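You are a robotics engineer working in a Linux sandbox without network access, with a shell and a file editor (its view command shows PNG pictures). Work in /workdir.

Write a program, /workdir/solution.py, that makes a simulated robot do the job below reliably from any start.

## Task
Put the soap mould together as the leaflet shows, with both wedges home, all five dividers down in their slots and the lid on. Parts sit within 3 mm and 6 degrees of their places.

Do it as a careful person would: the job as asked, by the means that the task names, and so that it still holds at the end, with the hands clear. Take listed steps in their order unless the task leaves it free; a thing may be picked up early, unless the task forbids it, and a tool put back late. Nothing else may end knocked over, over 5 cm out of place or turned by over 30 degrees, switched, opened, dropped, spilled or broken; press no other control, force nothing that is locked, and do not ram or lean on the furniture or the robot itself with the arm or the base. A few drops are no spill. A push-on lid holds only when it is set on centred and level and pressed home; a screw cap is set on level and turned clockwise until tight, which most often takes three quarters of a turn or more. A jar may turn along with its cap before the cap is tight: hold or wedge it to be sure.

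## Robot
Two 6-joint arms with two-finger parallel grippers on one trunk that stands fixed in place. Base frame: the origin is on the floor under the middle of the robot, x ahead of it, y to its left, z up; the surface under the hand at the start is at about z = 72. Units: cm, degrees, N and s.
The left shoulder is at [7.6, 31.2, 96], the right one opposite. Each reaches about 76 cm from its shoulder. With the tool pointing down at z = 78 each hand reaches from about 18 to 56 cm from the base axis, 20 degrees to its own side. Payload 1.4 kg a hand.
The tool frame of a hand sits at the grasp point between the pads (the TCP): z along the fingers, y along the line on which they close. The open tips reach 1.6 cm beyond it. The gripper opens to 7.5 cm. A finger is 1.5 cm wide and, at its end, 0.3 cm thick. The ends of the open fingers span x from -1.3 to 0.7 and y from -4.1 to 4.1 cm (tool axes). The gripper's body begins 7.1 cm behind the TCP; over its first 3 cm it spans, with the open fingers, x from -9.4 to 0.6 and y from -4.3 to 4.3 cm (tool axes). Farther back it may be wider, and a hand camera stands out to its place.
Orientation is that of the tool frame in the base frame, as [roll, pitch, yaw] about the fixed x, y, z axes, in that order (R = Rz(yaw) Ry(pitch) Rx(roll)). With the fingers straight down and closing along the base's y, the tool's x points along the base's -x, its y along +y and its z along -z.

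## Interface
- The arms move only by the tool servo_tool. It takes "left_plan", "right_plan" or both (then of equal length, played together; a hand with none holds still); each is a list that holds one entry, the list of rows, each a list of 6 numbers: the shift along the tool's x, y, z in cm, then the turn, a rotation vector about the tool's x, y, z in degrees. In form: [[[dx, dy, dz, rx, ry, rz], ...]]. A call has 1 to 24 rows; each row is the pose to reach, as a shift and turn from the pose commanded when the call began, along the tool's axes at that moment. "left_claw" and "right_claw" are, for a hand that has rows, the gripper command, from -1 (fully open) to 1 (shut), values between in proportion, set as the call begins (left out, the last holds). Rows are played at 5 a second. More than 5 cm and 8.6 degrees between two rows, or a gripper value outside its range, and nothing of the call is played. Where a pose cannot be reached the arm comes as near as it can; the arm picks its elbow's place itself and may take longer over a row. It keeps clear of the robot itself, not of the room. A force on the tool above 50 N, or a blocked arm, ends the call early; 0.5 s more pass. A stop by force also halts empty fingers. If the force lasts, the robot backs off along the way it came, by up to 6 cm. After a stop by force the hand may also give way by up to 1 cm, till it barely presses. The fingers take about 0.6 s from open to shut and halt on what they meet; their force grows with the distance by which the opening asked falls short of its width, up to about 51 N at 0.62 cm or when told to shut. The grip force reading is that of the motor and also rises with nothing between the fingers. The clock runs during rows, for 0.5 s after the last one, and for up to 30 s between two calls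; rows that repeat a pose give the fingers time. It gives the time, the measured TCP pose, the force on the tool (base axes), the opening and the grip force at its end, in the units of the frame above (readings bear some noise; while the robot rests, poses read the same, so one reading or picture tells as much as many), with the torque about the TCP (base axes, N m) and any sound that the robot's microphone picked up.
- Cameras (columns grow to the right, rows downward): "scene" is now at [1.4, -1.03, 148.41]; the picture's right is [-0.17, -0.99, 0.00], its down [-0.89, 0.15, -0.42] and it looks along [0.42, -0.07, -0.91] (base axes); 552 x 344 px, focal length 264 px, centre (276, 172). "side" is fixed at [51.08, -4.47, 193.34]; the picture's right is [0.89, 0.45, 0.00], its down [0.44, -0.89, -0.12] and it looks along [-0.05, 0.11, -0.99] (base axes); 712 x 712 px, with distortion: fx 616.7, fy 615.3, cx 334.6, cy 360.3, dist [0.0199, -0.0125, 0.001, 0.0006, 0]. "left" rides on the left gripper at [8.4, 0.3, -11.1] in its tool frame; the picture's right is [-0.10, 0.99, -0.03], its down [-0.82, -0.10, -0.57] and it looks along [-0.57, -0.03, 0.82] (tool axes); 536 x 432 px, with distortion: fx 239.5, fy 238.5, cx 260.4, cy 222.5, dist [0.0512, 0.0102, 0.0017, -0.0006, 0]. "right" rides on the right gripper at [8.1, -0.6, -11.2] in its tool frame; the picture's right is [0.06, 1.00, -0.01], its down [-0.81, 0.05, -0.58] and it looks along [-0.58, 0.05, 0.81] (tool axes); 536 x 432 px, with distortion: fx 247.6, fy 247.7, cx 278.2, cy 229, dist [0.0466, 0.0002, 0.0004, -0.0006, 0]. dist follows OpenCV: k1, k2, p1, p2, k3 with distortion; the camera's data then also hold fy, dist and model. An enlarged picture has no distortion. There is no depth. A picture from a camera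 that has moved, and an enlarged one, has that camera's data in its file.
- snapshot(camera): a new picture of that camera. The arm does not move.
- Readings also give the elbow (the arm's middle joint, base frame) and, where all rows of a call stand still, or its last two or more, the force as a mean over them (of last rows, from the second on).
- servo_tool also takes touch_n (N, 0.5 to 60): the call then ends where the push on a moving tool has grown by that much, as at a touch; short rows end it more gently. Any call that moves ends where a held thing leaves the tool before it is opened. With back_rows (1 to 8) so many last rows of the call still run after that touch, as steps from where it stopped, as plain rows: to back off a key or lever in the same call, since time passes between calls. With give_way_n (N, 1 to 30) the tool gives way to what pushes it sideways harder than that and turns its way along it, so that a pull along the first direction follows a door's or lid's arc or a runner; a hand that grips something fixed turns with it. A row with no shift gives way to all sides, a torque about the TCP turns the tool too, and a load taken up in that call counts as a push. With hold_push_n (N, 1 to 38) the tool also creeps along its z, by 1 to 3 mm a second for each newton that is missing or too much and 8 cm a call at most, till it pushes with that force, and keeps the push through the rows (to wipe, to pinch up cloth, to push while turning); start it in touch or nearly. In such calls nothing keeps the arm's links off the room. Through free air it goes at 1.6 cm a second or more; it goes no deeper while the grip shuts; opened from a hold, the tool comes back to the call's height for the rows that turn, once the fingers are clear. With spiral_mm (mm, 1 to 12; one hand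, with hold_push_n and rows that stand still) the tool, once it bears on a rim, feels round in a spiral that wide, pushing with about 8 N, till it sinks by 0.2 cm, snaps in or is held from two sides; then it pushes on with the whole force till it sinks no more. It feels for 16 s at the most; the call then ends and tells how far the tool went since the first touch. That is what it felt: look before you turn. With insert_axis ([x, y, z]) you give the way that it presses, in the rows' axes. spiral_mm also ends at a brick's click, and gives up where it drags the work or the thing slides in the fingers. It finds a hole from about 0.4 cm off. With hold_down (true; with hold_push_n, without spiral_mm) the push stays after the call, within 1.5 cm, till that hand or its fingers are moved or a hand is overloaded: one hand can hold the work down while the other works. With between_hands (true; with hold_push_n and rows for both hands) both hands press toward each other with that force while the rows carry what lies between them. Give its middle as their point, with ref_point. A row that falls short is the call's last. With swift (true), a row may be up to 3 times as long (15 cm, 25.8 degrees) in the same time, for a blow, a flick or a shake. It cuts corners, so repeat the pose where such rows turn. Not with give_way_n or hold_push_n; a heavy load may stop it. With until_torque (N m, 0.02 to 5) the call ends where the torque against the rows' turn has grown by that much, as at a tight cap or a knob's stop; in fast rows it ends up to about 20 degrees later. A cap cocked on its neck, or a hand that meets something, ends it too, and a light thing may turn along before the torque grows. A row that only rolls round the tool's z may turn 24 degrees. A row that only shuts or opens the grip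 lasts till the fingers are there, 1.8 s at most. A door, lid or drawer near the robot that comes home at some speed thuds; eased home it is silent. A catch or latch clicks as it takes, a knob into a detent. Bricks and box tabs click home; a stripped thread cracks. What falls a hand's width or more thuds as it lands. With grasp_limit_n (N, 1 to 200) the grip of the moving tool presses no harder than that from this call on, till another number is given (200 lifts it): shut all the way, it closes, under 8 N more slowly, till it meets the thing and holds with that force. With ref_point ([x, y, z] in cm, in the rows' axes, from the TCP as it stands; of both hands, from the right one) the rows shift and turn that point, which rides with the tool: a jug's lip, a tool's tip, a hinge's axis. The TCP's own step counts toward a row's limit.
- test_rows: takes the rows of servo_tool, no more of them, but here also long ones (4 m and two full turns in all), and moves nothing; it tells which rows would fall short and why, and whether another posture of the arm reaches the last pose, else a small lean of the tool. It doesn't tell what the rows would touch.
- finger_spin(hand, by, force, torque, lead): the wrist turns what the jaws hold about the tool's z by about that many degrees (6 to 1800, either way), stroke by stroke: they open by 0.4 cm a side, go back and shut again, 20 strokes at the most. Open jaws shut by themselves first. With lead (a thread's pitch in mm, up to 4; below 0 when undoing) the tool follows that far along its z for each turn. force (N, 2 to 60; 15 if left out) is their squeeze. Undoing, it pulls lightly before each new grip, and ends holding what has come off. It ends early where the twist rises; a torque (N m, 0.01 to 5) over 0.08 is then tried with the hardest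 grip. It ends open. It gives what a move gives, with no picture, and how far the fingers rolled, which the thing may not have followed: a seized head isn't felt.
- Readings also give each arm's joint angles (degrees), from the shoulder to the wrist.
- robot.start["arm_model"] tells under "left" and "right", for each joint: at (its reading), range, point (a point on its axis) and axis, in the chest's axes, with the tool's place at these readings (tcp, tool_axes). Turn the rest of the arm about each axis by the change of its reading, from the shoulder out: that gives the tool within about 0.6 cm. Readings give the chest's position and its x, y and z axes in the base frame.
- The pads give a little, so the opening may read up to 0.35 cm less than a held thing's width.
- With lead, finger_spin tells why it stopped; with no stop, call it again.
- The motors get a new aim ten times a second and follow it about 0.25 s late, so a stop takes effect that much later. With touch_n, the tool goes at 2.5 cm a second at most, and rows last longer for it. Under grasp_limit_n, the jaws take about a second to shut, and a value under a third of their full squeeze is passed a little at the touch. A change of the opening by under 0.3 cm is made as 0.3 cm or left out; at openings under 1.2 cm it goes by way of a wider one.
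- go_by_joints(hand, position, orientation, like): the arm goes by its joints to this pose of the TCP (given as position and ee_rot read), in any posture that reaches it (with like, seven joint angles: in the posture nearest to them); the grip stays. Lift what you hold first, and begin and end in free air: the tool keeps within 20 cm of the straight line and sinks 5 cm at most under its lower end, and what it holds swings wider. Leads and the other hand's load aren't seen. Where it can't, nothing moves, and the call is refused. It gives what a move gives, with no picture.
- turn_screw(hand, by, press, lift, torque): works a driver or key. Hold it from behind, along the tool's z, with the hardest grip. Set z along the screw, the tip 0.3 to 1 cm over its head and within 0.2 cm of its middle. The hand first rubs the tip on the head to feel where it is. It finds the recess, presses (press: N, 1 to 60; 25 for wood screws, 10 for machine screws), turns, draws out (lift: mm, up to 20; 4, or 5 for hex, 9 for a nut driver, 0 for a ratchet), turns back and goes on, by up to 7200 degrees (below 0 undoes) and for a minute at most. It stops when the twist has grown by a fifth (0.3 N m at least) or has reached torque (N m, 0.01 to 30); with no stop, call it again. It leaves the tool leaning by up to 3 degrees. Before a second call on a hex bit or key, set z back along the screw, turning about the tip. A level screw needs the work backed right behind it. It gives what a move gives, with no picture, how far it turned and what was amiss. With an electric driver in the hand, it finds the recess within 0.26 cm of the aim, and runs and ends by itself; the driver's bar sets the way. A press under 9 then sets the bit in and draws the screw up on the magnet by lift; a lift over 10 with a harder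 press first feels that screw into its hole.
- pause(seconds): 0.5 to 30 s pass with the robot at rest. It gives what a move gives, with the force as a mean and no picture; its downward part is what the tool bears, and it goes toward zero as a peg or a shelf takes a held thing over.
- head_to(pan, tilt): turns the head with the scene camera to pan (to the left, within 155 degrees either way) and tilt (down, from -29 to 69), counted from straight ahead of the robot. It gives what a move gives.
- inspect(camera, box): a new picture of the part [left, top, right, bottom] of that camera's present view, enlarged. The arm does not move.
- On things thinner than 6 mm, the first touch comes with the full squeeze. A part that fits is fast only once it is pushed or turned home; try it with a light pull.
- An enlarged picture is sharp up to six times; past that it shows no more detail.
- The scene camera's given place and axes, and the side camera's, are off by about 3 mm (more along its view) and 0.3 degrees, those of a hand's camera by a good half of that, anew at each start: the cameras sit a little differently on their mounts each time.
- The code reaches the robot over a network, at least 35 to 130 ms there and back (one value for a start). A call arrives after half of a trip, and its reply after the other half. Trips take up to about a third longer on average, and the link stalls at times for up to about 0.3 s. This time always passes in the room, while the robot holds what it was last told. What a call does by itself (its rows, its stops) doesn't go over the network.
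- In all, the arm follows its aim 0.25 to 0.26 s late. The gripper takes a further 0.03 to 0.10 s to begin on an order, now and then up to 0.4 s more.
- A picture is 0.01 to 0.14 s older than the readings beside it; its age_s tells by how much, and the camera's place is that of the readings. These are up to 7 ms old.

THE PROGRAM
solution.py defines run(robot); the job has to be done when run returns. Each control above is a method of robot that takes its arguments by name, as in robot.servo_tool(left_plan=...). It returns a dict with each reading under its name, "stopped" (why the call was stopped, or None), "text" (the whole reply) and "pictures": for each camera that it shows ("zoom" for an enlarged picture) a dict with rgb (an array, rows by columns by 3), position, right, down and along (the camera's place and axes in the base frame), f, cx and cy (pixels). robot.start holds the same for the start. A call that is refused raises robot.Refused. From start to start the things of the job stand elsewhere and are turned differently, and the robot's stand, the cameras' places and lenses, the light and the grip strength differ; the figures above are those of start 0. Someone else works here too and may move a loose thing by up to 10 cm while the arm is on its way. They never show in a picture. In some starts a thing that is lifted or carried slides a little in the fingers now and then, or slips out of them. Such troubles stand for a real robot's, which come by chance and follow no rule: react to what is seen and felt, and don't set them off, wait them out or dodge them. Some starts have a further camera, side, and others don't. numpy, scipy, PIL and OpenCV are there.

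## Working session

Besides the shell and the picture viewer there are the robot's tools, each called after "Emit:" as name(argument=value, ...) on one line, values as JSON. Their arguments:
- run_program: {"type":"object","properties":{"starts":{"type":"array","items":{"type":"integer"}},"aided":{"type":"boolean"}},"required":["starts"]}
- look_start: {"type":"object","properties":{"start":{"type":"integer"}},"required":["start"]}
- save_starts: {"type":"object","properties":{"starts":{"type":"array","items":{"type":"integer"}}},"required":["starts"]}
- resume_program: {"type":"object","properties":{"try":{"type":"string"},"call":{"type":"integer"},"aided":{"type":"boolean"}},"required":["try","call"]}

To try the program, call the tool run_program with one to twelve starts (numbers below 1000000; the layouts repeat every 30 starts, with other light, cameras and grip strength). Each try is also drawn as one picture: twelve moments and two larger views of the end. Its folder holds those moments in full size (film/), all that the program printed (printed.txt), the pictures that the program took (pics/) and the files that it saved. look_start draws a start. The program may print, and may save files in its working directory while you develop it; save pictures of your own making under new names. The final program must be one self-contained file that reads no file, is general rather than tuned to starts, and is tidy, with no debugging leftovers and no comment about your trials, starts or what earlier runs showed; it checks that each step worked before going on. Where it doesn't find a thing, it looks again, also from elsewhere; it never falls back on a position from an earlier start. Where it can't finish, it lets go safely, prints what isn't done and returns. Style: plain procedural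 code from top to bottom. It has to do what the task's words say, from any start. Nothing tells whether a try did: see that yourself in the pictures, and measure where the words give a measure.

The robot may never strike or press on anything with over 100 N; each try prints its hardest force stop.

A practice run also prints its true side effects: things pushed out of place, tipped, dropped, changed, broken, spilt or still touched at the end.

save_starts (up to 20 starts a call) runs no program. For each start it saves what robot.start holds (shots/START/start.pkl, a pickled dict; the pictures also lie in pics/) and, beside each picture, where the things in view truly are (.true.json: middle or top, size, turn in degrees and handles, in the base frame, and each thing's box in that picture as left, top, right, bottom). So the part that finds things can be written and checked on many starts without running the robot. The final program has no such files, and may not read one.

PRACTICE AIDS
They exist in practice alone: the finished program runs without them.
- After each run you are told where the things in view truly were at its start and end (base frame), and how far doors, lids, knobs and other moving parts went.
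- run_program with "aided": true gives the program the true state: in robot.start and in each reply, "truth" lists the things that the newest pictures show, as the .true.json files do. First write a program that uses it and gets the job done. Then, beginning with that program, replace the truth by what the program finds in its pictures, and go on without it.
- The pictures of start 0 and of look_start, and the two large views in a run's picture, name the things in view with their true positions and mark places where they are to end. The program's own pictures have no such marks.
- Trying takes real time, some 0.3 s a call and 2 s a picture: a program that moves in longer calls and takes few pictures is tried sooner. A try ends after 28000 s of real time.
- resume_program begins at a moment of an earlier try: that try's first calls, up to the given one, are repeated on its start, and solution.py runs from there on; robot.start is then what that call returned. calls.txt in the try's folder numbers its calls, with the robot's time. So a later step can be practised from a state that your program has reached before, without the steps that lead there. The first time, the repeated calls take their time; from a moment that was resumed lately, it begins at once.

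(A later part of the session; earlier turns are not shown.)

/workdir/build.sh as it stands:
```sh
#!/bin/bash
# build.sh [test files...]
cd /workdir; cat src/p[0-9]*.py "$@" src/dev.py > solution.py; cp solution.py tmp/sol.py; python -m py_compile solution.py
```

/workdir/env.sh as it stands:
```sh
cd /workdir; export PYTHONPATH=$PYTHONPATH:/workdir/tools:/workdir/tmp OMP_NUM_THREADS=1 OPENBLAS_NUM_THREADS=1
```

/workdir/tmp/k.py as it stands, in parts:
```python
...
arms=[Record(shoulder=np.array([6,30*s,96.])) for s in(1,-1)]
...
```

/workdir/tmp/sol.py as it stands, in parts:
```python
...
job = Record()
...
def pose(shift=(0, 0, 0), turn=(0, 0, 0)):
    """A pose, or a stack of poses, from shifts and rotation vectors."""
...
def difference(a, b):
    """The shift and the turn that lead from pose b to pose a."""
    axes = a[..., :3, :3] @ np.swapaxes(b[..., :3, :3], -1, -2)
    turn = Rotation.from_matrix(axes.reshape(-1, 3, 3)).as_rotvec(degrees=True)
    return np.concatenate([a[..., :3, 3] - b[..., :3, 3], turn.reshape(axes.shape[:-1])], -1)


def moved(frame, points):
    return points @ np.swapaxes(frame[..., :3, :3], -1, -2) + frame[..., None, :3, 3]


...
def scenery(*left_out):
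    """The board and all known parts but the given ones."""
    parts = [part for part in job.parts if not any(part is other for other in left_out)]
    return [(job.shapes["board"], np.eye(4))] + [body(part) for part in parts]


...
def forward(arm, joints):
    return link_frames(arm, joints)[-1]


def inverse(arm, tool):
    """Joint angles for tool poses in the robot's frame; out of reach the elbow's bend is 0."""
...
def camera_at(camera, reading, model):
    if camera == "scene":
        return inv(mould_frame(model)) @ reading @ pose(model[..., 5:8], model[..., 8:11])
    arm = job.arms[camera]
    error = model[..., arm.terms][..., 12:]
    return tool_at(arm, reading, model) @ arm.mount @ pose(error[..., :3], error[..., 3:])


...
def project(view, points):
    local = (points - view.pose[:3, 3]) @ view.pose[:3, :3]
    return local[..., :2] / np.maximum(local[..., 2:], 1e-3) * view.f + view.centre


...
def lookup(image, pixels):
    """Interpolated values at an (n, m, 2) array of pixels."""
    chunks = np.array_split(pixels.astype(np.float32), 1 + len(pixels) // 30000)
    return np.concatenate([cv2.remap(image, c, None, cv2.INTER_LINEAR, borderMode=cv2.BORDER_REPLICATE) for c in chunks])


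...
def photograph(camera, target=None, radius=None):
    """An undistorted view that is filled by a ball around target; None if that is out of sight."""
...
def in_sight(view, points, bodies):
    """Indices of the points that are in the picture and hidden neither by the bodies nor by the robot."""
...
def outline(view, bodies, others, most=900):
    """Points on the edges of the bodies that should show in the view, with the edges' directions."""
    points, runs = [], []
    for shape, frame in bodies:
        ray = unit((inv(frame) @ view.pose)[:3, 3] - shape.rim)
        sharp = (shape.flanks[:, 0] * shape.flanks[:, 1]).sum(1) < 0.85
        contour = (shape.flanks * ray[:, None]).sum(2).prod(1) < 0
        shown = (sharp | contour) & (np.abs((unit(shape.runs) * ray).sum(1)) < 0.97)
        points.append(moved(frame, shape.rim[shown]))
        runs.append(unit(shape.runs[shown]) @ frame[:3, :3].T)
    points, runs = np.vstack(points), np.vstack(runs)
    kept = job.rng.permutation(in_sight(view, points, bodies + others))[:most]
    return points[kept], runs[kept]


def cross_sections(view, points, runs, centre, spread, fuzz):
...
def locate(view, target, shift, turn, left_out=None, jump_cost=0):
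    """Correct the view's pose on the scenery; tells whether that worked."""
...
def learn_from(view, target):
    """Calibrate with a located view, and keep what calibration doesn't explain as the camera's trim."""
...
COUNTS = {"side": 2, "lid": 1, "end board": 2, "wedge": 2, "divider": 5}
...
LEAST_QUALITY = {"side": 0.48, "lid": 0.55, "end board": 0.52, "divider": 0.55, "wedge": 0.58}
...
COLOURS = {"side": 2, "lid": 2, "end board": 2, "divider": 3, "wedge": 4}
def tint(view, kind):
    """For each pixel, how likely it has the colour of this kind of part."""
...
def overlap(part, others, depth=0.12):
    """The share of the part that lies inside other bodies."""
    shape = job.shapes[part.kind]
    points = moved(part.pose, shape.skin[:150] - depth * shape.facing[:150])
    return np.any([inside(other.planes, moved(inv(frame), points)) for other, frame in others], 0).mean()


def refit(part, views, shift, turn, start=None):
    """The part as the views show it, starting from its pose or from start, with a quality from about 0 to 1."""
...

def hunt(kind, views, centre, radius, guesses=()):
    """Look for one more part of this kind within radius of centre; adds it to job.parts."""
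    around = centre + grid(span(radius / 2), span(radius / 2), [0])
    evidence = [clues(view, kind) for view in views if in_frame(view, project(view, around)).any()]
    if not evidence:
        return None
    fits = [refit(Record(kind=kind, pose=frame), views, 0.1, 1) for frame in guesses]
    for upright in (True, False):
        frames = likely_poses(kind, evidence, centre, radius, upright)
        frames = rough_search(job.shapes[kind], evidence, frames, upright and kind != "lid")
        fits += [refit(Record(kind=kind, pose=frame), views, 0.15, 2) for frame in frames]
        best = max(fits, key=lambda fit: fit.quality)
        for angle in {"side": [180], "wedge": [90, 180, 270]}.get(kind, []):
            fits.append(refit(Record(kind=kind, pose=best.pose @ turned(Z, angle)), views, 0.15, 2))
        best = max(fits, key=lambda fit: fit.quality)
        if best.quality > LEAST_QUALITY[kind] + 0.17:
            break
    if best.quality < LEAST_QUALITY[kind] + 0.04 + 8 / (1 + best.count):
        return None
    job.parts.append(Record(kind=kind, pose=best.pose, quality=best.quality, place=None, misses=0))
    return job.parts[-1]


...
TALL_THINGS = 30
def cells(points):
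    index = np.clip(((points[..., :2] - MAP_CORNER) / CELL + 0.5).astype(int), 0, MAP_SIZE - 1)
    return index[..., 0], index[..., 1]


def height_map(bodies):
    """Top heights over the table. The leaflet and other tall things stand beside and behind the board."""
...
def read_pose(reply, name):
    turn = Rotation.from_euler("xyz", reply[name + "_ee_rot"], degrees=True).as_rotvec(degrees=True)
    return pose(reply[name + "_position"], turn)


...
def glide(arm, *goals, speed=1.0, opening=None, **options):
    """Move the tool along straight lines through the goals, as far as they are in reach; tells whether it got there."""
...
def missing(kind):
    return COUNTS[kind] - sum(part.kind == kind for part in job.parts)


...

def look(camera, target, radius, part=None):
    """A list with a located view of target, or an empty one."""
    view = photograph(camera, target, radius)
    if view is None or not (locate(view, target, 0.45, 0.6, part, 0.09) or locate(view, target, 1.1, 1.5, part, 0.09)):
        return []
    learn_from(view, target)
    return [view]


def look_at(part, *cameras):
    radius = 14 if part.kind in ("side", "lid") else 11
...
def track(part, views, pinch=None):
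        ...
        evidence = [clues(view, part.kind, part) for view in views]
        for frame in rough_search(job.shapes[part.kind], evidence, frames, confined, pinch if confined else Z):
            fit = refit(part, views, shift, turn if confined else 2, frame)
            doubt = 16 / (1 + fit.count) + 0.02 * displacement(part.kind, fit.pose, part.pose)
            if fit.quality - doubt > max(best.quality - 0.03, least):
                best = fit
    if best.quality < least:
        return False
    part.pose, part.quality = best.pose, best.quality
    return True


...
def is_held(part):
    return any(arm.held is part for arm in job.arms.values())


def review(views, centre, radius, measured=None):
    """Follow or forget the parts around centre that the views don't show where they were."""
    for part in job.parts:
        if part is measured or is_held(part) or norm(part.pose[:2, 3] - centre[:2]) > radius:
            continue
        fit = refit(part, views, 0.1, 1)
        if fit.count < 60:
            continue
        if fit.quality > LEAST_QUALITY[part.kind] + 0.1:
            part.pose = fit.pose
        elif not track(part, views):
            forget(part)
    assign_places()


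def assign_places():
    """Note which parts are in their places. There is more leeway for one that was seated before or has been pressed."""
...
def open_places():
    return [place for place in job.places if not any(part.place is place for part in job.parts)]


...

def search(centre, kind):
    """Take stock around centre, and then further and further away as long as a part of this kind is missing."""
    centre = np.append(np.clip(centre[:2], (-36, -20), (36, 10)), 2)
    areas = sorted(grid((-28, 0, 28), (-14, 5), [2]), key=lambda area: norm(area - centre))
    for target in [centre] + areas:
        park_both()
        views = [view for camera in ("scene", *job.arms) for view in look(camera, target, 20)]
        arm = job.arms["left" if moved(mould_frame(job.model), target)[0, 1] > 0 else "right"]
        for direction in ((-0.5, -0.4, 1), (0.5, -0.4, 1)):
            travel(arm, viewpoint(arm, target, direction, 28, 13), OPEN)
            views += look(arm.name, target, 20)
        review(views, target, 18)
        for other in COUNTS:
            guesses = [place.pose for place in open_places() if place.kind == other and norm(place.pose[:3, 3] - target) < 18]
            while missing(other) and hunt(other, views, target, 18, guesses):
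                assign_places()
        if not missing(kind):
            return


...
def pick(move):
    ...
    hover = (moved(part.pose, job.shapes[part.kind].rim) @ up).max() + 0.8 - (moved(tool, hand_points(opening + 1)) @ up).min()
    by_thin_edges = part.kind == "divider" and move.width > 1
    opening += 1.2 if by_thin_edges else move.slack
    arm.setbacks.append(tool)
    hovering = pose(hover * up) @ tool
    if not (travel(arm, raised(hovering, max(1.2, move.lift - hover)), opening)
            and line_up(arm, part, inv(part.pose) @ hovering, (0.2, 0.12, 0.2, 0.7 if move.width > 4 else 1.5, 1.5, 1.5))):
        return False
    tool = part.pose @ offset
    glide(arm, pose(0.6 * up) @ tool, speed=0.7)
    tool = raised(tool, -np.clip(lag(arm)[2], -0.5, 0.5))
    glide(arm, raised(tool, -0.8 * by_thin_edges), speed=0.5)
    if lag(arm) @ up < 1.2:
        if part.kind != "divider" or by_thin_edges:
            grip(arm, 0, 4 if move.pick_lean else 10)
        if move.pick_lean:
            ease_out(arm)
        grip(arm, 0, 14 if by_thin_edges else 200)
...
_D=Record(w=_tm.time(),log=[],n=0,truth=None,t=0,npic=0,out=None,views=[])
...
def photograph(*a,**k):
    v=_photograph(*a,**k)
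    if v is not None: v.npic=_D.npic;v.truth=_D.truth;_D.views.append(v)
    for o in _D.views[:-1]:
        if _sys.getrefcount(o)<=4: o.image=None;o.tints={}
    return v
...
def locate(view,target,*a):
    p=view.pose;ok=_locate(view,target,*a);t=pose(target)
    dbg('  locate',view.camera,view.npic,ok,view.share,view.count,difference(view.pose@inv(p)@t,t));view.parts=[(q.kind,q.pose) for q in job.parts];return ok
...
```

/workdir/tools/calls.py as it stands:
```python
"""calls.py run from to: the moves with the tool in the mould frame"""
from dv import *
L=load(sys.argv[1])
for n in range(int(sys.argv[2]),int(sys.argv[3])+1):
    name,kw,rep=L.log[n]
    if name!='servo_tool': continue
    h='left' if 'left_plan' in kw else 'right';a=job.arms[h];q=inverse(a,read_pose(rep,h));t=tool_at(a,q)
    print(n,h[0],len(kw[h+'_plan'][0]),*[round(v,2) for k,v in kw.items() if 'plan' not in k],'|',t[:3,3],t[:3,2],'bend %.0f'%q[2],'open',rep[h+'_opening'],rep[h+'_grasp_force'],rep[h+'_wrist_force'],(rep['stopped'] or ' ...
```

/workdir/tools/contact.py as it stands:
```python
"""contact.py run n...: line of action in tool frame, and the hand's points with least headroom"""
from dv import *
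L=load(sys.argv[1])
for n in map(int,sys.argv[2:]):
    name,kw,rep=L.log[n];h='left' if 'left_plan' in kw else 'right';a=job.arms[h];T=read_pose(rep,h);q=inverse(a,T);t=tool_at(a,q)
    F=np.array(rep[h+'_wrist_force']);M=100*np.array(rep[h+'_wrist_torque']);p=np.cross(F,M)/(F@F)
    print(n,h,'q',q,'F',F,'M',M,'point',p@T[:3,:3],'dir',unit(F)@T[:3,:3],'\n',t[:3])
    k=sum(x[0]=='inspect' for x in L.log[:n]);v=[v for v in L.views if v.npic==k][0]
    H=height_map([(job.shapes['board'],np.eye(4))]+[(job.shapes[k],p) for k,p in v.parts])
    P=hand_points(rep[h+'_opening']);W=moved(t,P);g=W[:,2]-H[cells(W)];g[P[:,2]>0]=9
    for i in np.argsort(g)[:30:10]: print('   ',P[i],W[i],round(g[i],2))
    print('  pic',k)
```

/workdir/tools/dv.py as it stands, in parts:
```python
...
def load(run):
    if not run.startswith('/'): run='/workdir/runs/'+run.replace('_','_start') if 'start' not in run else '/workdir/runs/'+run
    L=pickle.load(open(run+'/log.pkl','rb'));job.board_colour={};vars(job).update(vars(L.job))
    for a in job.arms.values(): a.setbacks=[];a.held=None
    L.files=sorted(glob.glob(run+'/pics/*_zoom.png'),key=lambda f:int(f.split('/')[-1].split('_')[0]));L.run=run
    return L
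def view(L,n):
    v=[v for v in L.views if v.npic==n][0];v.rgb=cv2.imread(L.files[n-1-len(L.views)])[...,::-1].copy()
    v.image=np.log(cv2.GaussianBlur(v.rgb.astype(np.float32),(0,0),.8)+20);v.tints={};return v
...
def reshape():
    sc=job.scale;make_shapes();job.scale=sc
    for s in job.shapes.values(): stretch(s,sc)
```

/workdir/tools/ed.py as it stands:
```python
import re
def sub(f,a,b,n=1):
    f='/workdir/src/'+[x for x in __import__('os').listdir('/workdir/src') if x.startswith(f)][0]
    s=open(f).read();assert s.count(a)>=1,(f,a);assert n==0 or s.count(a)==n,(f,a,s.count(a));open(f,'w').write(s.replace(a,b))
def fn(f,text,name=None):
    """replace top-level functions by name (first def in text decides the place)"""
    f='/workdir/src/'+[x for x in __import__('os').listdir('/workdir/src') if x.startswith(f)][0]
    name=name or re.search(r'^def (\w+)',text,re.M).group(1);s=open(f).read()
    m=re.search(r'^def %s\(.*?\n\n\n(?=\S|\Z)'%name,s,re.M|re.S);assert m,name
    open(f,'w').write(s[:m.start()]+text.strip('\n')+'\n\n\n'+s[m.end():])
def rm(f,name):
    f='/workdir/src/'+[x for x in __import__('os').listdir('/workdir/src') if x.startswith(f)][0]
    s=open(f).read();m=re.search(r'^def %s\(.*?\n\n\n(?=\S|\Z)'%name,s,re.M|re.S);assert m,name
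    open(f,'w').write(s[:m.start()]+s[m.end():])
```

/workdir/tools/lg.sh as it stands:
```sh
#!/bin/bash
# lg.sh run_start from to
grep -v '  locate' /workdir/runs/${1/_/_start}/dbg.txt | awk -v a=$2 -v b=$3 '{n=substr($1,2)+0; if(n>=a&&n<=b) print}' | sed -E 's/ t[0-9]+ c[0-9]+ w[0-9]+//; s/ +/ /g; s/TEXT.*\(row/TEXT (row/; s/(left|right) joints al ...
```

View /workdir/tmp/a.png

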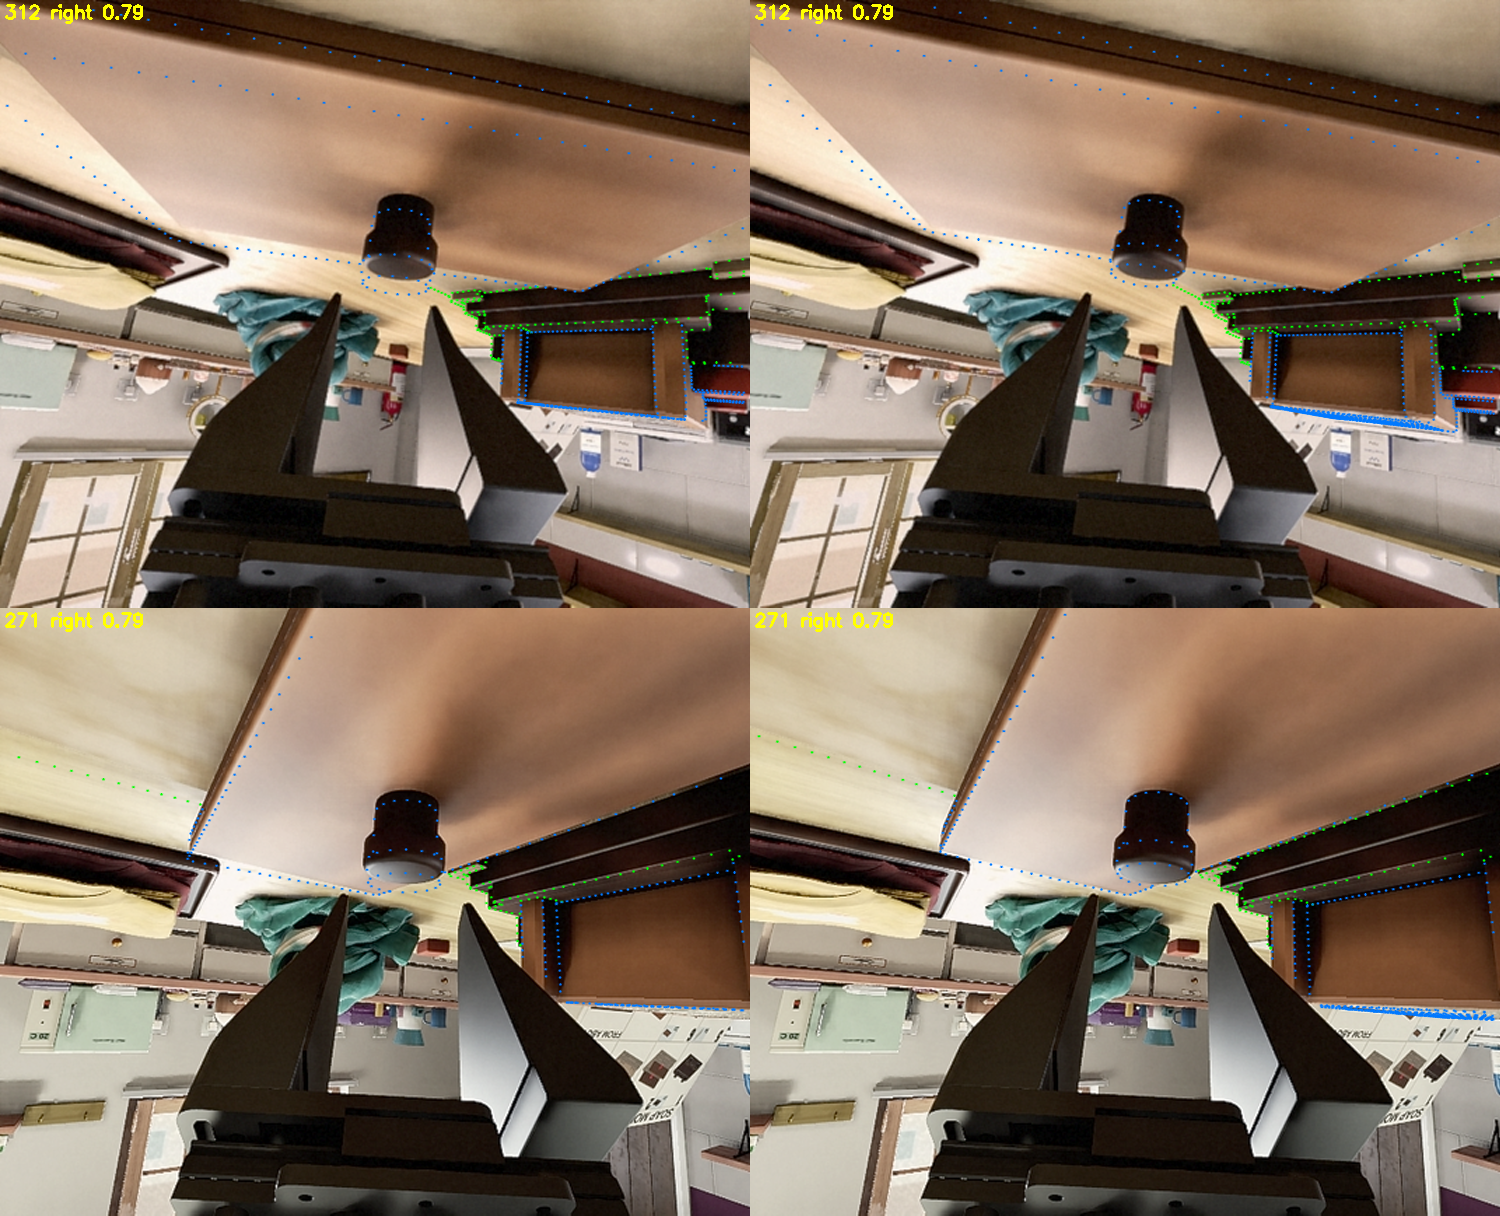

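```bash
. /workdir/env.sh; python - <<'E'
from ed import *
sub('p5','''    kept = job.rng.permutation(in_sight(view, points, bodies + others))[:most]
    return''','''    kept = job.rng.permutation(in_sight(view, points, bodies + others))
    # Points that crowd together in the picture count once.
    kept = kept[job.rng.permutation(np.unique(project(view, points[kept]) // 4 @ (1, 1000), return_index=True)[1])[:most]]
    return''')
E
./build.sh; cat > tmp/t1.py <<'E'
from dv import *
import io
sol._D.out=io.StringIO()
for r,ns in(('020_73',(312,327,330,333,336)),('020_62',(271,283,286,289))):
    L=load(r);reshape()
    for n in ns:
        v=view(L,n);job.parts=[Record(kind=k,pose=p,place=None,misses=0) for k,p in v.parts];lid=[p for p in job.parts if p.kind=='lid'][0]
        for lo in(lid,None):
            v.pose=p0=camera_at(v.camera,v.reading,job.model);ok=locate(v,v.target,.45,.6,lo,.09);print(n,ok,round(v.share,2),v.count,difference(v.pose@inv(p0)@pose(v.target),pose(v.target)),end=' | ')
        print()
D=[]
for r in '020_60 020_62 020_73 020_78 020_82'.split():
    L=load(r);reshape()
    for v in L.views[20:260:7]:
        if not hasattr(v,'share'): continue
        v=view(L,v.npic);job.parts=[Record(kind=k,pose=p,place=None,misses=0) for k,p in v.parts];p=min(job.parts,key=lambda p:norm(p.pose[:3,3]-v.target));p0,s0,c0=v.pose,v.share,v.count
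        v.pose=camera_at(v.camera,v.reading,job.model);ok=locate(v,v.target,.45,.6,p,.09);e=difference(v.pose@inv(p0)@pose(v.target),pose(v.target));D.append([ok,s0,v.share,c0,v.count,norm(e[:3]),norm(e[3:]),v.doubt[3:].max()]);v.image=v.rgb=None
        if norm(e[:3])>.15 or not ok: print(r,v.npic,v.camera,np.array(D[-1]))
print(np.percentile(np.array(D,float),[0,5,50,95,100],axis=0))
E
python tmp/t1.py | sed -E 's/ +/ /g'
```

```text
312 True 0.67 307 [-0.01 0.07 -0.09 0.42 1.32 -0.07] | 312 True 0.68 475 [ 0.04 0.18 0.31 -0.1 -0.34 0.35] | 
327 True 0.7 451 [ 0.27 0.06 0.4 0.16 -0.4 -0.09] | 327 True 0.63 586 [ 0.17 0.2 0.28 -0.07 -0.17 0.35] | 
330 True 0.62 429 [ 0.32 -0.03 0.36 0.44 -0.44 -0.32] | 330 True 0.68 591 [ 0.26 0.09 0.16 -0.11 -0.21 -0.01] | 
333 True 0.79 434 [ 0.33 -0.1 0.15 -0.37 -0.25 -0.38] | 333 True 0.68 594 [ 0.67 -0.21 0.19 -0.17 -0.11 -0.51] | 
336 False 0.24 537 [ 0. 0. -0. 0. 0. 0.] | 336 False 0.26 660 [ 0. 0. -0. 0. 0. 0.] | 
271 True 0.77 206 [-0.23 -0.08 -0.2 0.06 1.73 -0.5 ] | 271 True 0.68 343 [-0.02 -0.04 0.13 -0.17 -0.14 -0.07] | 
283 True 0.69 330 [ 0.27 -0.01 0.16 0.03 -0.15 -0.12] | 283 True 0.68 453 [ 0.08 -0.01 0.14 0.15 -0.22 -0.73] | 
286 True 0.79 349 [ 0.24 -0.05 0.08 -0.02 -0.18 -0.23] | 286 True 0.75 449 [ 0.18 -0.01 -0.02 -0.22 0.07 -0.06] | 
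289 False 0.94 16 [ 0. -0. -0. 0. -0. -0.] | 289 False 0.46 127 [ 0. -0. -0. 0. -0. -0.] | 
020_73 133 scene [ 1. 0.66 0.66 268. 262. 0.18 0.31 0.26]
[[ 1. 0.63 0.63 127. 114. 0. 0. 0.02]
 [ 1. 0.69 0.71 337.5 312.1 0. 0.01 0.03]
 [ 1. 0.8 0.81 825. 708. 0.01 0.03 0.04]
 [ 1. 0.88 0.88 900. 900. 0.04 0.15 0.16]
 [ 1. 0.91 0.91 900. 900. 0.18 0.68 0.37]]
```

```bash
. /workdir/env.sh; python - <<'E'
from ed import *
fn('p9b','''def look(camera, target, radius, part=None):
    """A list with a located view of target, or an empty one. The part counts as scenery unless it was touched."""
    view, left_out = photograph(camera, target, radius), part if part and part.touched else None
    if view is None or not (locate(view, target, 0.45, 0.6, left_out, 0.09) or locate(view, target, 1.1, 1.5, left_out, 0.09)):
        return []
    if norm(difference(view.pose, camera_at(camera, view.reading, job.model))[3:5]) > 1.8:
        return []
    learn_from(view, target)
    return [view]
''')
sub('p9b','''    part.pose, part.quality = best.pose, best.quality
''','''    part.pose, part.quality, part.touched = best.pose, best.quality, is_held(part)
''')
sub('p9b','''    tool = part.pose @ offset
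    glide(''','''    tool, part.touched = part.pose @ offset, True
    glide(''')
sub('p6','place=None, misses=0))','place=None, misses=0, touched=False))')
sub('p9b','''        if part is measured or is_held(part) or norm(''','''        if part is measured or is_held(part) or (part.place and missing("lid")) or norm(''')
sub('p9b','''        review(views, target, 18)
        for other in COUNTS:
            guesses = [place.pose for place in open_places() if place.kind == other and norm(place.pose[:3, 3] - target) < 18]
            while missing(other) and hunt(other, views, target, 18, guesses):
                assign_places()
''','''        hunt_all(views, target, 18)
        if review(views, target, 18):
            hunt_all(views, target, 18)
''')
sub('p9b','''def search(centre, kind):''','''def hunt_all(views, centre, radius):
    for kind in COUNTS:
        guesses = [place.pose for place in open_places() if place.kind == kind and norm(place.pose[:3, 3] - centre) < radius]
        while missing(kind) and hunt(kind, views, centre, radius, guesses):
            assign_places()


def search(centre, kind):''')
sub('p9b','''        if review(views, target, 18):
            hunt_all(views, target, 18)
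''','''        review(views, target, 18)
        hunt_all(views, target, 18)
''')
sub('p6','''    if best.quality < LEAST_QUALITY[kind] + 0.04 + 8 / (1 + best.count):
''','''    if best.quality < LEAST_QUALITY[kind] + 0.04 + 8 / (1 + best.count) or not is_borne(best):
''')
sub('p6','''def hunt(kind,''','''def is_borne(part):
    """Whether the part rests on something, and not where the leaflet and other things stand."""
    rim = moved(part.pose, job.shapes[part.kind].rim)
    below = height_map(scenery())[cells(rim)]
    near = below < TALL_THINGS
    return near.mean() > 0.7 and (on_base(part) or (rim[:, 2] - below)[near].min() < 1.5)


def on_base(part):
    return (np.abs(moved(part.pose, job.shapes[part.kind].rim)[:, :2]) < (12, 9)).all(1).any()


def hunt(kind,''')
rm('p9c','on_base')
E
tools/lg.sh 020_77 345 470 | cut -c1-150
```

```text
[347 p163] track wedge True .83 [-. . -.04 .65 .59 -.36] [161, 162, 163]
[347 p163] line_up True 3 [-. .01 .08 .02 .51 -.51]
[356 p166] track wedge True .76 [-.42 .11 .05 .36 -1.79 .32] [164, 165, 166]
[356 p166] picked True 2.48
[356 p166] INSERT left 0 [-15.22 -11.73 2.38]
[361 p169] track wedge True .81 [-.09 .04 .24 .06 1.12 .02] [167, 168, 169]
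[361 p169] line_up True 3 [ .21 .14 .35 -.1 1.77 -.44]
[364 p170] line_up True 1 [-.02 -.02 -.03 .06 .32 .35]
[365 p170] sink True 1 -.1 [-1.0, -.4, .0]
[366 p170] sink True 1 .27 [-.7, .3, 2.2]
[366 p170] insert True 2.48 hold [-.3 -.01 -.44 1.21 .65 .22]
[372 p173] track wedge True .92 [-.01 -.01 -.09 .04 .5 -1.3 ] [171, 172, 173]
[372 p173] PICK wedge left [-15.23 -11.74 2.3 ] w 2.24 slack .95 cost 5.7 lean .0 .0 to [ 6.18 -6.41 3.91]
[377 p176] track wedge False .92 [ . . . -. -. .] [174, 175, 176]
[377 p176] line_up False 3 [.12 .1 .12 .51 .05 .11]
[377 p176] picked False 3.18
[380 p179] track wedge True .59 [-.01 -.03 -. -.76 -.12 .52] [177, 178, 179]
[380 p179] PICK wedge left [-15.24 -11.77 2.3 ] w 2.24 slack 1.19 cost 13.98 lean .0 .0 to [ 6.18 -6.41 3.91]
[385 p182] track wedge False .59 [ . . . . -. -.] [180, 181, 182]
[385 p182] line_up False 3 [.04 .09 .1 .56 .18 .73]
[385 p182] picked False 3.48
[388 p185] track wedge True .6 [-.01 .01 . .07 -.07 .06] [183, 184, 185]
[388 p185] PICK wedge left [-15.24 -11.76 2.3 ] w 2.24 slack 1.19 cost 21.61 lean .0 .0 to [ 6.18 -6.41 3.91]
[393 p188] track wedge True .73 [ .02 -.01 .02 .3 .71 -.4 ] [186, 187, 188]
[393 p188] line_up True 3 [-. .12 .15 .19 .51 -.71]
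[399 p189] picked True 2.18
[399 p189] INSERT left .0 [ 6.18 -6.41 3.91]
[404 p192] track wedge True .8 [ .05 .07 .01 .94 .23 -.12] [190, 191, 192]
[404 p192] line_up True 3 [-.09 .04 -.11 1.1 .87 -.93]
[413 p196] line_up True 4 [-.1 -.1 .08 .56 -.46 .11]
[414 p196] sink True 1 .24 [-1.6, .5, 1.0]
[419 p196] sink False 5 1.37 [-5.5, 1.6, 3.8]
[425 p199] track wedge True .74 [ .01 .05 .01 -.85 -.05 -.1 ] [197, 198, 199]
[435 p204] line_up True 8 [.07 .05 .16 2.66 .34 .68]
[438 p204] sink False 3 .86 [.1, -.5, 1.1]
[444 p207] track wedge True .82 [ .02 -.03 .02 -.82 .06 .16] [205, 206, 207]
[446 p208] line_up True 4 [-.08 -.04 .12 1.4 -.1 .32]
[447 p208] sink True 1 -.12 [-3.0, 1.8, .5]
[448 p208] sink True 1 .51 [-1.3, -.2, 3.2]
[451 p211] track wedge True .74 [-.02 -.03 .06 2.15 -.18 -.13] [209, 210, 211]
[451 p211] insert True 2.18 hold [ .53 -.51 .6 -1.78 -6.7 -.23]
[458 p214] track wedge True .86 [ .03 -.09 .01 -.39 .22 -.36] [212, 213, 214]
[458 p214] FILLED wedge [.09 .01 .58]
[458 p214] state s5/1 s10/2 e5/2 e2/1 w9/1 w9/1
[458 p214] PICK divider left [ 17.13 -12.82 2.76] w .28 slack .95 cost 9.13 lean .0 .0 to [-5.42 .01 5.53]
[463 p217] track divider True .68 [ .27 1.05 .75 7.1 .76 -1.74] [215, 216, 217]
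[463 p217] line_up False 3 [ 1.31 1.23 -.18 -5.28 .94 4.41]
[463 p217] picked False 1.19
[466 p220] track divider True .8 [-.22 -1.22 -.8 -6.19 -2.45 2.32] [218, 219, 220]
[466 p220] PICK divider left [ 21.1 -12.86 2.81] w .28 slack .95 cost 16.91 lean .0 .0 to [-5.42 .01 5.53]
```

```bash
. /workdir/env.sh; ./build.sh; cat > tools/q.py <<'E'
"""q.py run kind pics: refit of the part nearest to the first view's target"""
from dv import *
L=load(sys.argv[1]);reshape()
V=[view(L,int(n)) for n in sys.argv[3:]]
job.parts=[Record(kind=k,pose=p,place=None,misses=0,touched=False) for k,p in V[0].parts]
p=min([p for p in job.parts if p.kind[0]==sys.argv[2]],key=lambda p:norm(p.pose[:3,3]-V[0].target))
for vs in [[v] for v in V]+[V]:
    f=refit(p,vs,.2,2);print([v.npic for v in vs],'q %.2f share %.2f n%d col %.2f ov %.2f'%(f.quality,f.share,f.count,f.colour,overlap(f,scenery(p))),difference(f.pose,p.pose))
E
python tools/q.py 020_77 w 174 175 176; python tools/calls.py 020_77 413 428 | cut -c1-130; python tools/contact.py 020_77 419;  python tools/dv.py 020_77 1 174 175 176 197 198 199
```

```text
[174] q 0.37 share 0.91 n58 col 0.08 ov 0.01 [-0.03 -0.18  0.08 -1.27 -0.37  1.91]
[175] q 0.53 share 0.87 n15 col 0.22 ov 0.00 [ 0.01  0.03  0.02 -0.12 -0.33  1.39]
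[176] q 0.81 share 0.91 n53 col 0.43 ov 0.00 [-0.01  0.02  0.    0.99  0.67  0.32]
[174, 175, 176] q 0.58 share 0.85 n98 col 0.28 ov 0.00 [ 0.01 -0.03  0.01 -0.94  0.15 -0.18]
414 l 5 | [ 6.02 -7.48  9.04] [-0.    0.79 -0.61] bend 69 open 2.18 58.5 [-1.6, 0.5, 1.0] 
415 l 8 | [ 6.3  -7.43  7.94] [-0.01  0.81 -0.59] bend 70 open 2.18 58.7 [-6.4, 1.7, 5.5] 
416 l 14 | [ 6.27 -7.37  7.86] [-0.01  0.8  -0.6 ] bend 70 open 2.18 58.9 [-3.1, 1.4, 1.0] 
417 l 13 | [ 6.28 -7.39  7.59] [-0.01  0.8  -0.59] bend 70 open 2.18 59.0 [-5.2, 1.8, 4.0] 
418 l 13 | [ 6.3  -7.34  7.54] [-0.01  0.8  -0.6 ] bend 70 open 2.18 58.7 [-3.9, 0.2, 2.2] 
419 l 12 | [ 6.27 -7.34  7.42] [-0.01  0.8  -0.59] bend 70 open 2.18 58.8 [-5.5, 1.6, 3.8] 
420 l 6 | [ 6.08 -7.26  8.06] [-0.    0.78 -0.62] bend 68 open 2.18 59.1 [3.0, -1.3, -3.3] 
421 l 4 | [ 5.62 -7.72  9.14] [-0.01  0.76 -0.65] bend 67 open 2.18 59.2 [0.1, 0.8, -4.8] 
422 l 5 | [ 5.91 -7.83  8.57] [ 0.    0.77 -0.64] bend 68 open 2.18 58.5 [1.3, -0.1, -3.7] 
426 l 5 | [ 5.51 -8.29  9.32] [-0.    0.76 -0.65] bend 69 open 2.18 58.5 [-0.6, -0.6, -4.0] 
428 l 5 | [ 5.82 -7.79 13.54] [ 0.03  0.81 -0.59] bend 72 open 2.18 58.9 [-0.9, 0.5, 0.6] 
419 left q [-35.93  52.49  70.19  -1.57  32.61 -29.91] F [-5.5  1.6  3.8] M [  2. -14.   3.] point [-2.02  0.32  0.1 ] dir [ 0.    0.32 -0.95] 
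 [[ 0.03 -1.   -0.01  6.27]
 [-0.59 -0.02  0.8  -7.34]
 [-0.8  -0.02 -0.59  7.42]]
    [ 0.6   1.09 -0.15] [ 5.19 -7.84  7.01] -3.05
    [-2.74  1.09 -0.72] [ 5.1  -6.32 10.03] -0.02
    [-3.39  1.09 -1.41] [ 5.09 -6.49 10.97] 0.92
  pic 196
```

View /workdir/tmp/a.png

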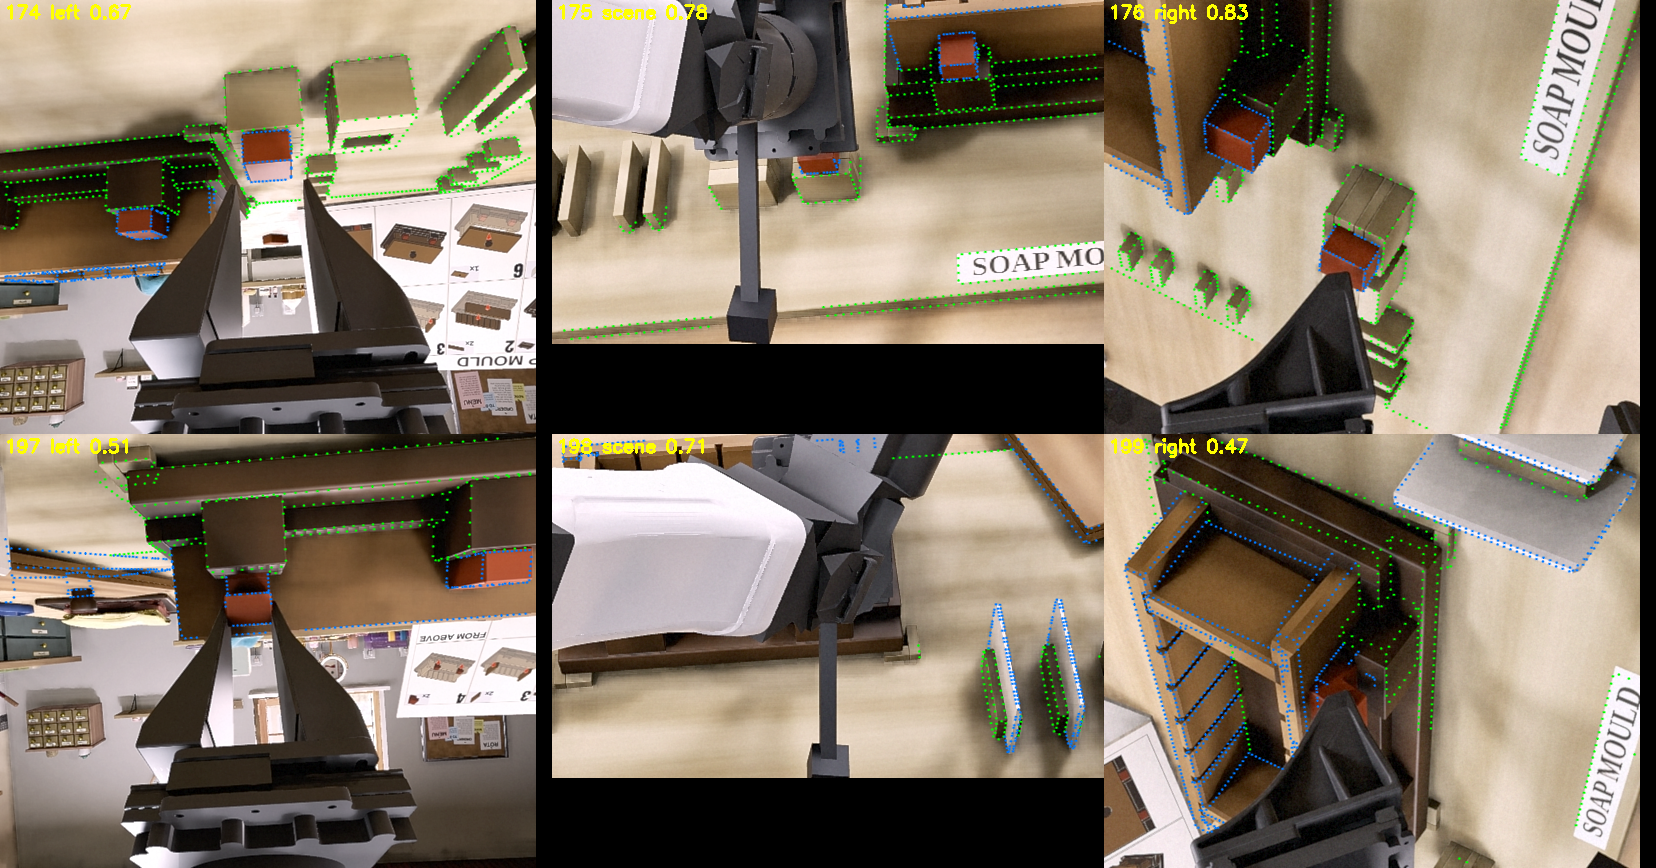

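```bash
. /workdir/env.sh; cat > tools/t_col.py <<'E'
from dv import *
for r in sorted(glob.glob('/workdir/runs/0*'))[::-1]:
  try:
    L=load(r);reshape();R={}
    parts=[v for v in L.views if v.npic>=19][0].parts
    job.parts=[Record(kind=k,pose=p) for k,p in parts];assert len(parts)==12
    for n in range(3,20):
        v=view(L,n);tint(v,'wedge');b=job.board_colour[v.camera]
        for p in job.parts:
            if p.kind=='divider': continue
            s=moved(p.pose,job.shapes[p.kind].skin[:80]);s=s[in_sight(v,s,scenery())]
            if len(s): R.setdefault(COLOURS[p.kind],[]).extend((lookup(v.image,project(v,s)[:,None])[:,0]-b)@np.array([(1,-1,0),(0,1,-1),(0,1,0)]).T)
    pickle.dump(R,open('/workdir/tmp/col_%s.pkl'%r.split('start')[-1],'wb'))
  except Exception as e: pass
E
timeout 500 python tools/t_col.py; cat > tmp/t1.py <<'E'
import glob,pickle,numpy as np
np.set_printoptions(precision=2,suppress=True)
o=[]
for f in glob.glob('/workdir/tmp/col_*.pkl'):
    R=pickle.load(open(f,'rb'));w=np.array([32,-31,1]);b,r=np.array(R[2]),np.array(R[4])
    o.append((np.median(r@w),f[17:-4],np.percentile(b@w,[50,95]).round(),np.percentile(r@w,[20,50]).round(),np.median(b,0)[:2],np.median(r,0)[:2]))
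o.sort(key=lambda x:x[0]);print(len(o))
for x in o[:9]+o[-5:]: print(*x[1:])
E
python tmp/t1.py; tools/lg.sh 020_78 84 108 | cut -c1-120; python tools/calls.py 020_78 100 105| cut -c1-120; python tools/contact.py 020_78 104
```

```text
27
77 [-2.  2.] [ 7. 11.] [0.21 0.26] [0.56 0.15]
14 [-1.  2.] [ 7. 11.] [0.17 0.17] [0.47 0.06]
32 [-1.  3.] [ 9. 12.] [0.23 0.25] [0.58 0.16]
48 [0. 2.] [10. 13.] [0.19 0.15] [0.45 0.05]
47 [1. 3.] [10. 15.] [0.2  0.14] [0.5  0.02]
45 [1. 3.] [11. 16.] [0.21 0.16] [0.52 0.01]
16 [-0.  3.] [12. 17.] [0.24 0.22] [0.59 0.02]
82 [2. 4.] [13. 18.] [0.25 0.17] [ 0.55 -0.01]
39 [0. 3.] [13. 18.] [0.24 0.21] [0.6  0.04]
60 [6. 8.] [18. 27.] [0.26 0.05] [ 0.64 -0.24]
15 [4. 7.] [19. 27.] [0.27 0.1 ] [ 0.68 -0.19]
62 [5. 8.] [21. 28.] [0.25 0.05] [ 0.66 -0.25]
44 [6. 8.] [19. 30.] [0.27 0.05] [ 0.69 -0.31]
34 [4. 7.] [25. 31.] [0.27 0.11] [ 0.78 -0.22]
[89 p45] line_up True 7 [ .05 -.04 -.03 .01 .13 .31]
[92 p45] sink False 3 .95 [-3.9, 3.7, 4.2]
[98 p48] track side True .64 [-.02 -.02 .15 .14 -.73 -.25] [46, 47, 48]
[100 p49] line_up True 4 [-.09 .01 .05 .32 -.35 -.24]
[104 p49] sink False 4 1.21 [-5.7, 4.8, 5.0]
101 l 5 | [-4.37  2.3   6.11] [ 0.28  0.54 -0.79] bend 39 open 1.35 50.1 [-4.0, 2.8, 4.4] 
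102 l 13 | [-4.44  2.3   6.22] [ 0.27  0.54 -0.79] bend 39 open 1.35 49.5 [-1.2, 1.5, 0.6] 
103 l 12 | [-4.38  2.27  6.09] [ 0.28  0.54 -0.79] bend 39 open 1.35 50.0 [-5.3, 4.3, 6.2] 
104 l 22 | [-4.38  2.25  6.07] [ 0.28  0.55 -0.79] bend 40 open 1.35 50.0 [-5.7, 4.8, 5.0] 
105 l 3 | [-4.4   2.28  6.21] [ 0.28  0.55 -0.79] bend 40 open 1.35 49.8 [0.2, -0.1, 1.2] 
104 left q [ -23.14   73.35   40.09   13.8    -8.95 -103.27] F [-5.7  4.8  5. ] M [8. 7. 7.] point [-1.16  0.68  0.35] dir [-0.15  0.24 -0.96] 
 [[ 0.96  0.    0.28 -4.38]
 [-0.16 -0.82  0.55  2.25]
 [ 0.23 -0.57 -0.79  6.07]]
    [-2.08  1.33 -0.01] [-6.37  1.48  4.85] -4.2
    [-2.08  0.68 -0.01] [-6.38  2.02  5.22] -3.26
    [-3.39  0.68 -1.41] [-8.03  1.45  6.03] -3.03
  pic 49
```

```bash
. /workdir/env.sh; cat > tmp/t1.py <<'E'
from dv import *
for run in('020_77','020_78'):
    L=load(run);C={n:read_pose(L.log[0][2],n) for n in job.arms};D=[];T=[]
    def jac(arm,q): return np.array([difference(forward(arm,q+d*1e-3),forward(arm,q))*1e3*[1,1,1,*[np.pi/180]*3] for d in np.eye(6)]).T
    for i,(n,kw,r) in enumerate(L.log[:450]):
        for h,arm in job.arms.items():
            if n=='go_by_joints' and kw['hand']==h: C[h]=pose(kw['position'],Rotation.from_euler('xyz',kw['orientation'],degrees=True).as_rotvec(degrees=True))
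            elif h+'_plan' in kw: w=kw[h+'_plan'][0][-1];C[h]=C[h]@pose(w[:3],w[3:])
            else: continue
            if r['stopped']: C[h]=read_pose(r,h);continue
            qc,q=inverse(arm,C[h]),inverse(arm,read_pose(r,h));W=np.r_[r[h+'_wrist_force'],100*np.array(r[h+'_wrist_torque'])]
            if h=='left': D.append(q-qc);T.append(jac(arm,q).T@W)
            if (run,i) in(('020_77',415),('020_77',419),('020_78',104)): print(i,'dq',q-qc,'dx',difference(read_pose(r,h),C[h]),W);Q=q
    D,T=np.array(D),np.array(T);K=[]
    for j in range(6):
        k,b=np.polyfit(D[:,j],T[:,j],1);K.append(k);print(j,round(k,2),round(b,2),'res',round(np.std(T[:,j]-k*D[:,j]-b),2),'dq',np.percentile(D[:,j],[5,50,95]),end=';')
    J=jac(job.arms['left'],Q);Cc=J@np.diag(1/np.array(K))@J.T;print('\nC',Cc[:3,:3].ravel(),'K',inv(Cc[:3,:3]).ravel())
E
python tmp/t1.py
```

```text
415 dq [-0.59 -2.54 -0.32  1.86  1.93  0.19] dx [ 0.14 -0.18  2.39  0.68 -1.6   0.64] [ -6.4   1.7   5.5   3.  -15.    2. ]
419 dq [-0.35 -1.96 -0.13  0.93  1.29  0.36] dx [ 0.23 -0.14  1.87  0.35 -1.45  0.34] [ -5.5   1.6   3.8   2.  -14.    3. ]
0 0.73 0.04 res 0.53 dq [-0.23 -0.02  0.17];1 1.14 0.22 res 0.8 dq [-0.85 -0.21  0.89];2 0.44 0.11 res 0.77 dq [-0.6   0.02  1.  ];3 0.09 0.06 res 0.52 dq [-0.73  0.25  1.23];4 0.23 0.02 res 0.19 dq [-0.35  0.05  0.97];5 0.07 0.02 res 0.1 dq [-0.38  0.    0.34];
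C [ 1.66 -0.26  1.54 -0.26  2.16 -1.    1.54 -1.    2.29] K [ 1.89 -0.45 -1.47 -0.45  0.68  0.6  -1.47  0.6   1.68]
104 dq [ 0.14 -1.7   1.09  2.15 -0.04  0.3 ] dx [-0.47  0.36  0.57  0.74  1.31 -0.11] [-5.7  4.8  5.   8.   7.   7. ]
0 1.13 -0.01 res 0.78 dq [-0.21  0.05  0.26];1 1.25 0.03 res 1.17 dq [-1.57 -0.07  1.25];2 0.45 0.17 res 0.92 dq [-0.84  0.3   1.33];3 0.29 -0.04 res 0.67 dq [-0.38  0.92  3.28];4 0.15 -0.07 res 0.33 dq [-0.65 -0.09  0.69];5 0.23 0.03 res 0.14 dq [-0.5   0.25  0.77];
C [ 1.28  0.42  1.11  0.42  1.37 -0.65  1.11 -0.65  2.32] K [ 3.35 -2.07 -2.19 -2.07  2.12  1.59 -2.19  1.59  1.92]
```

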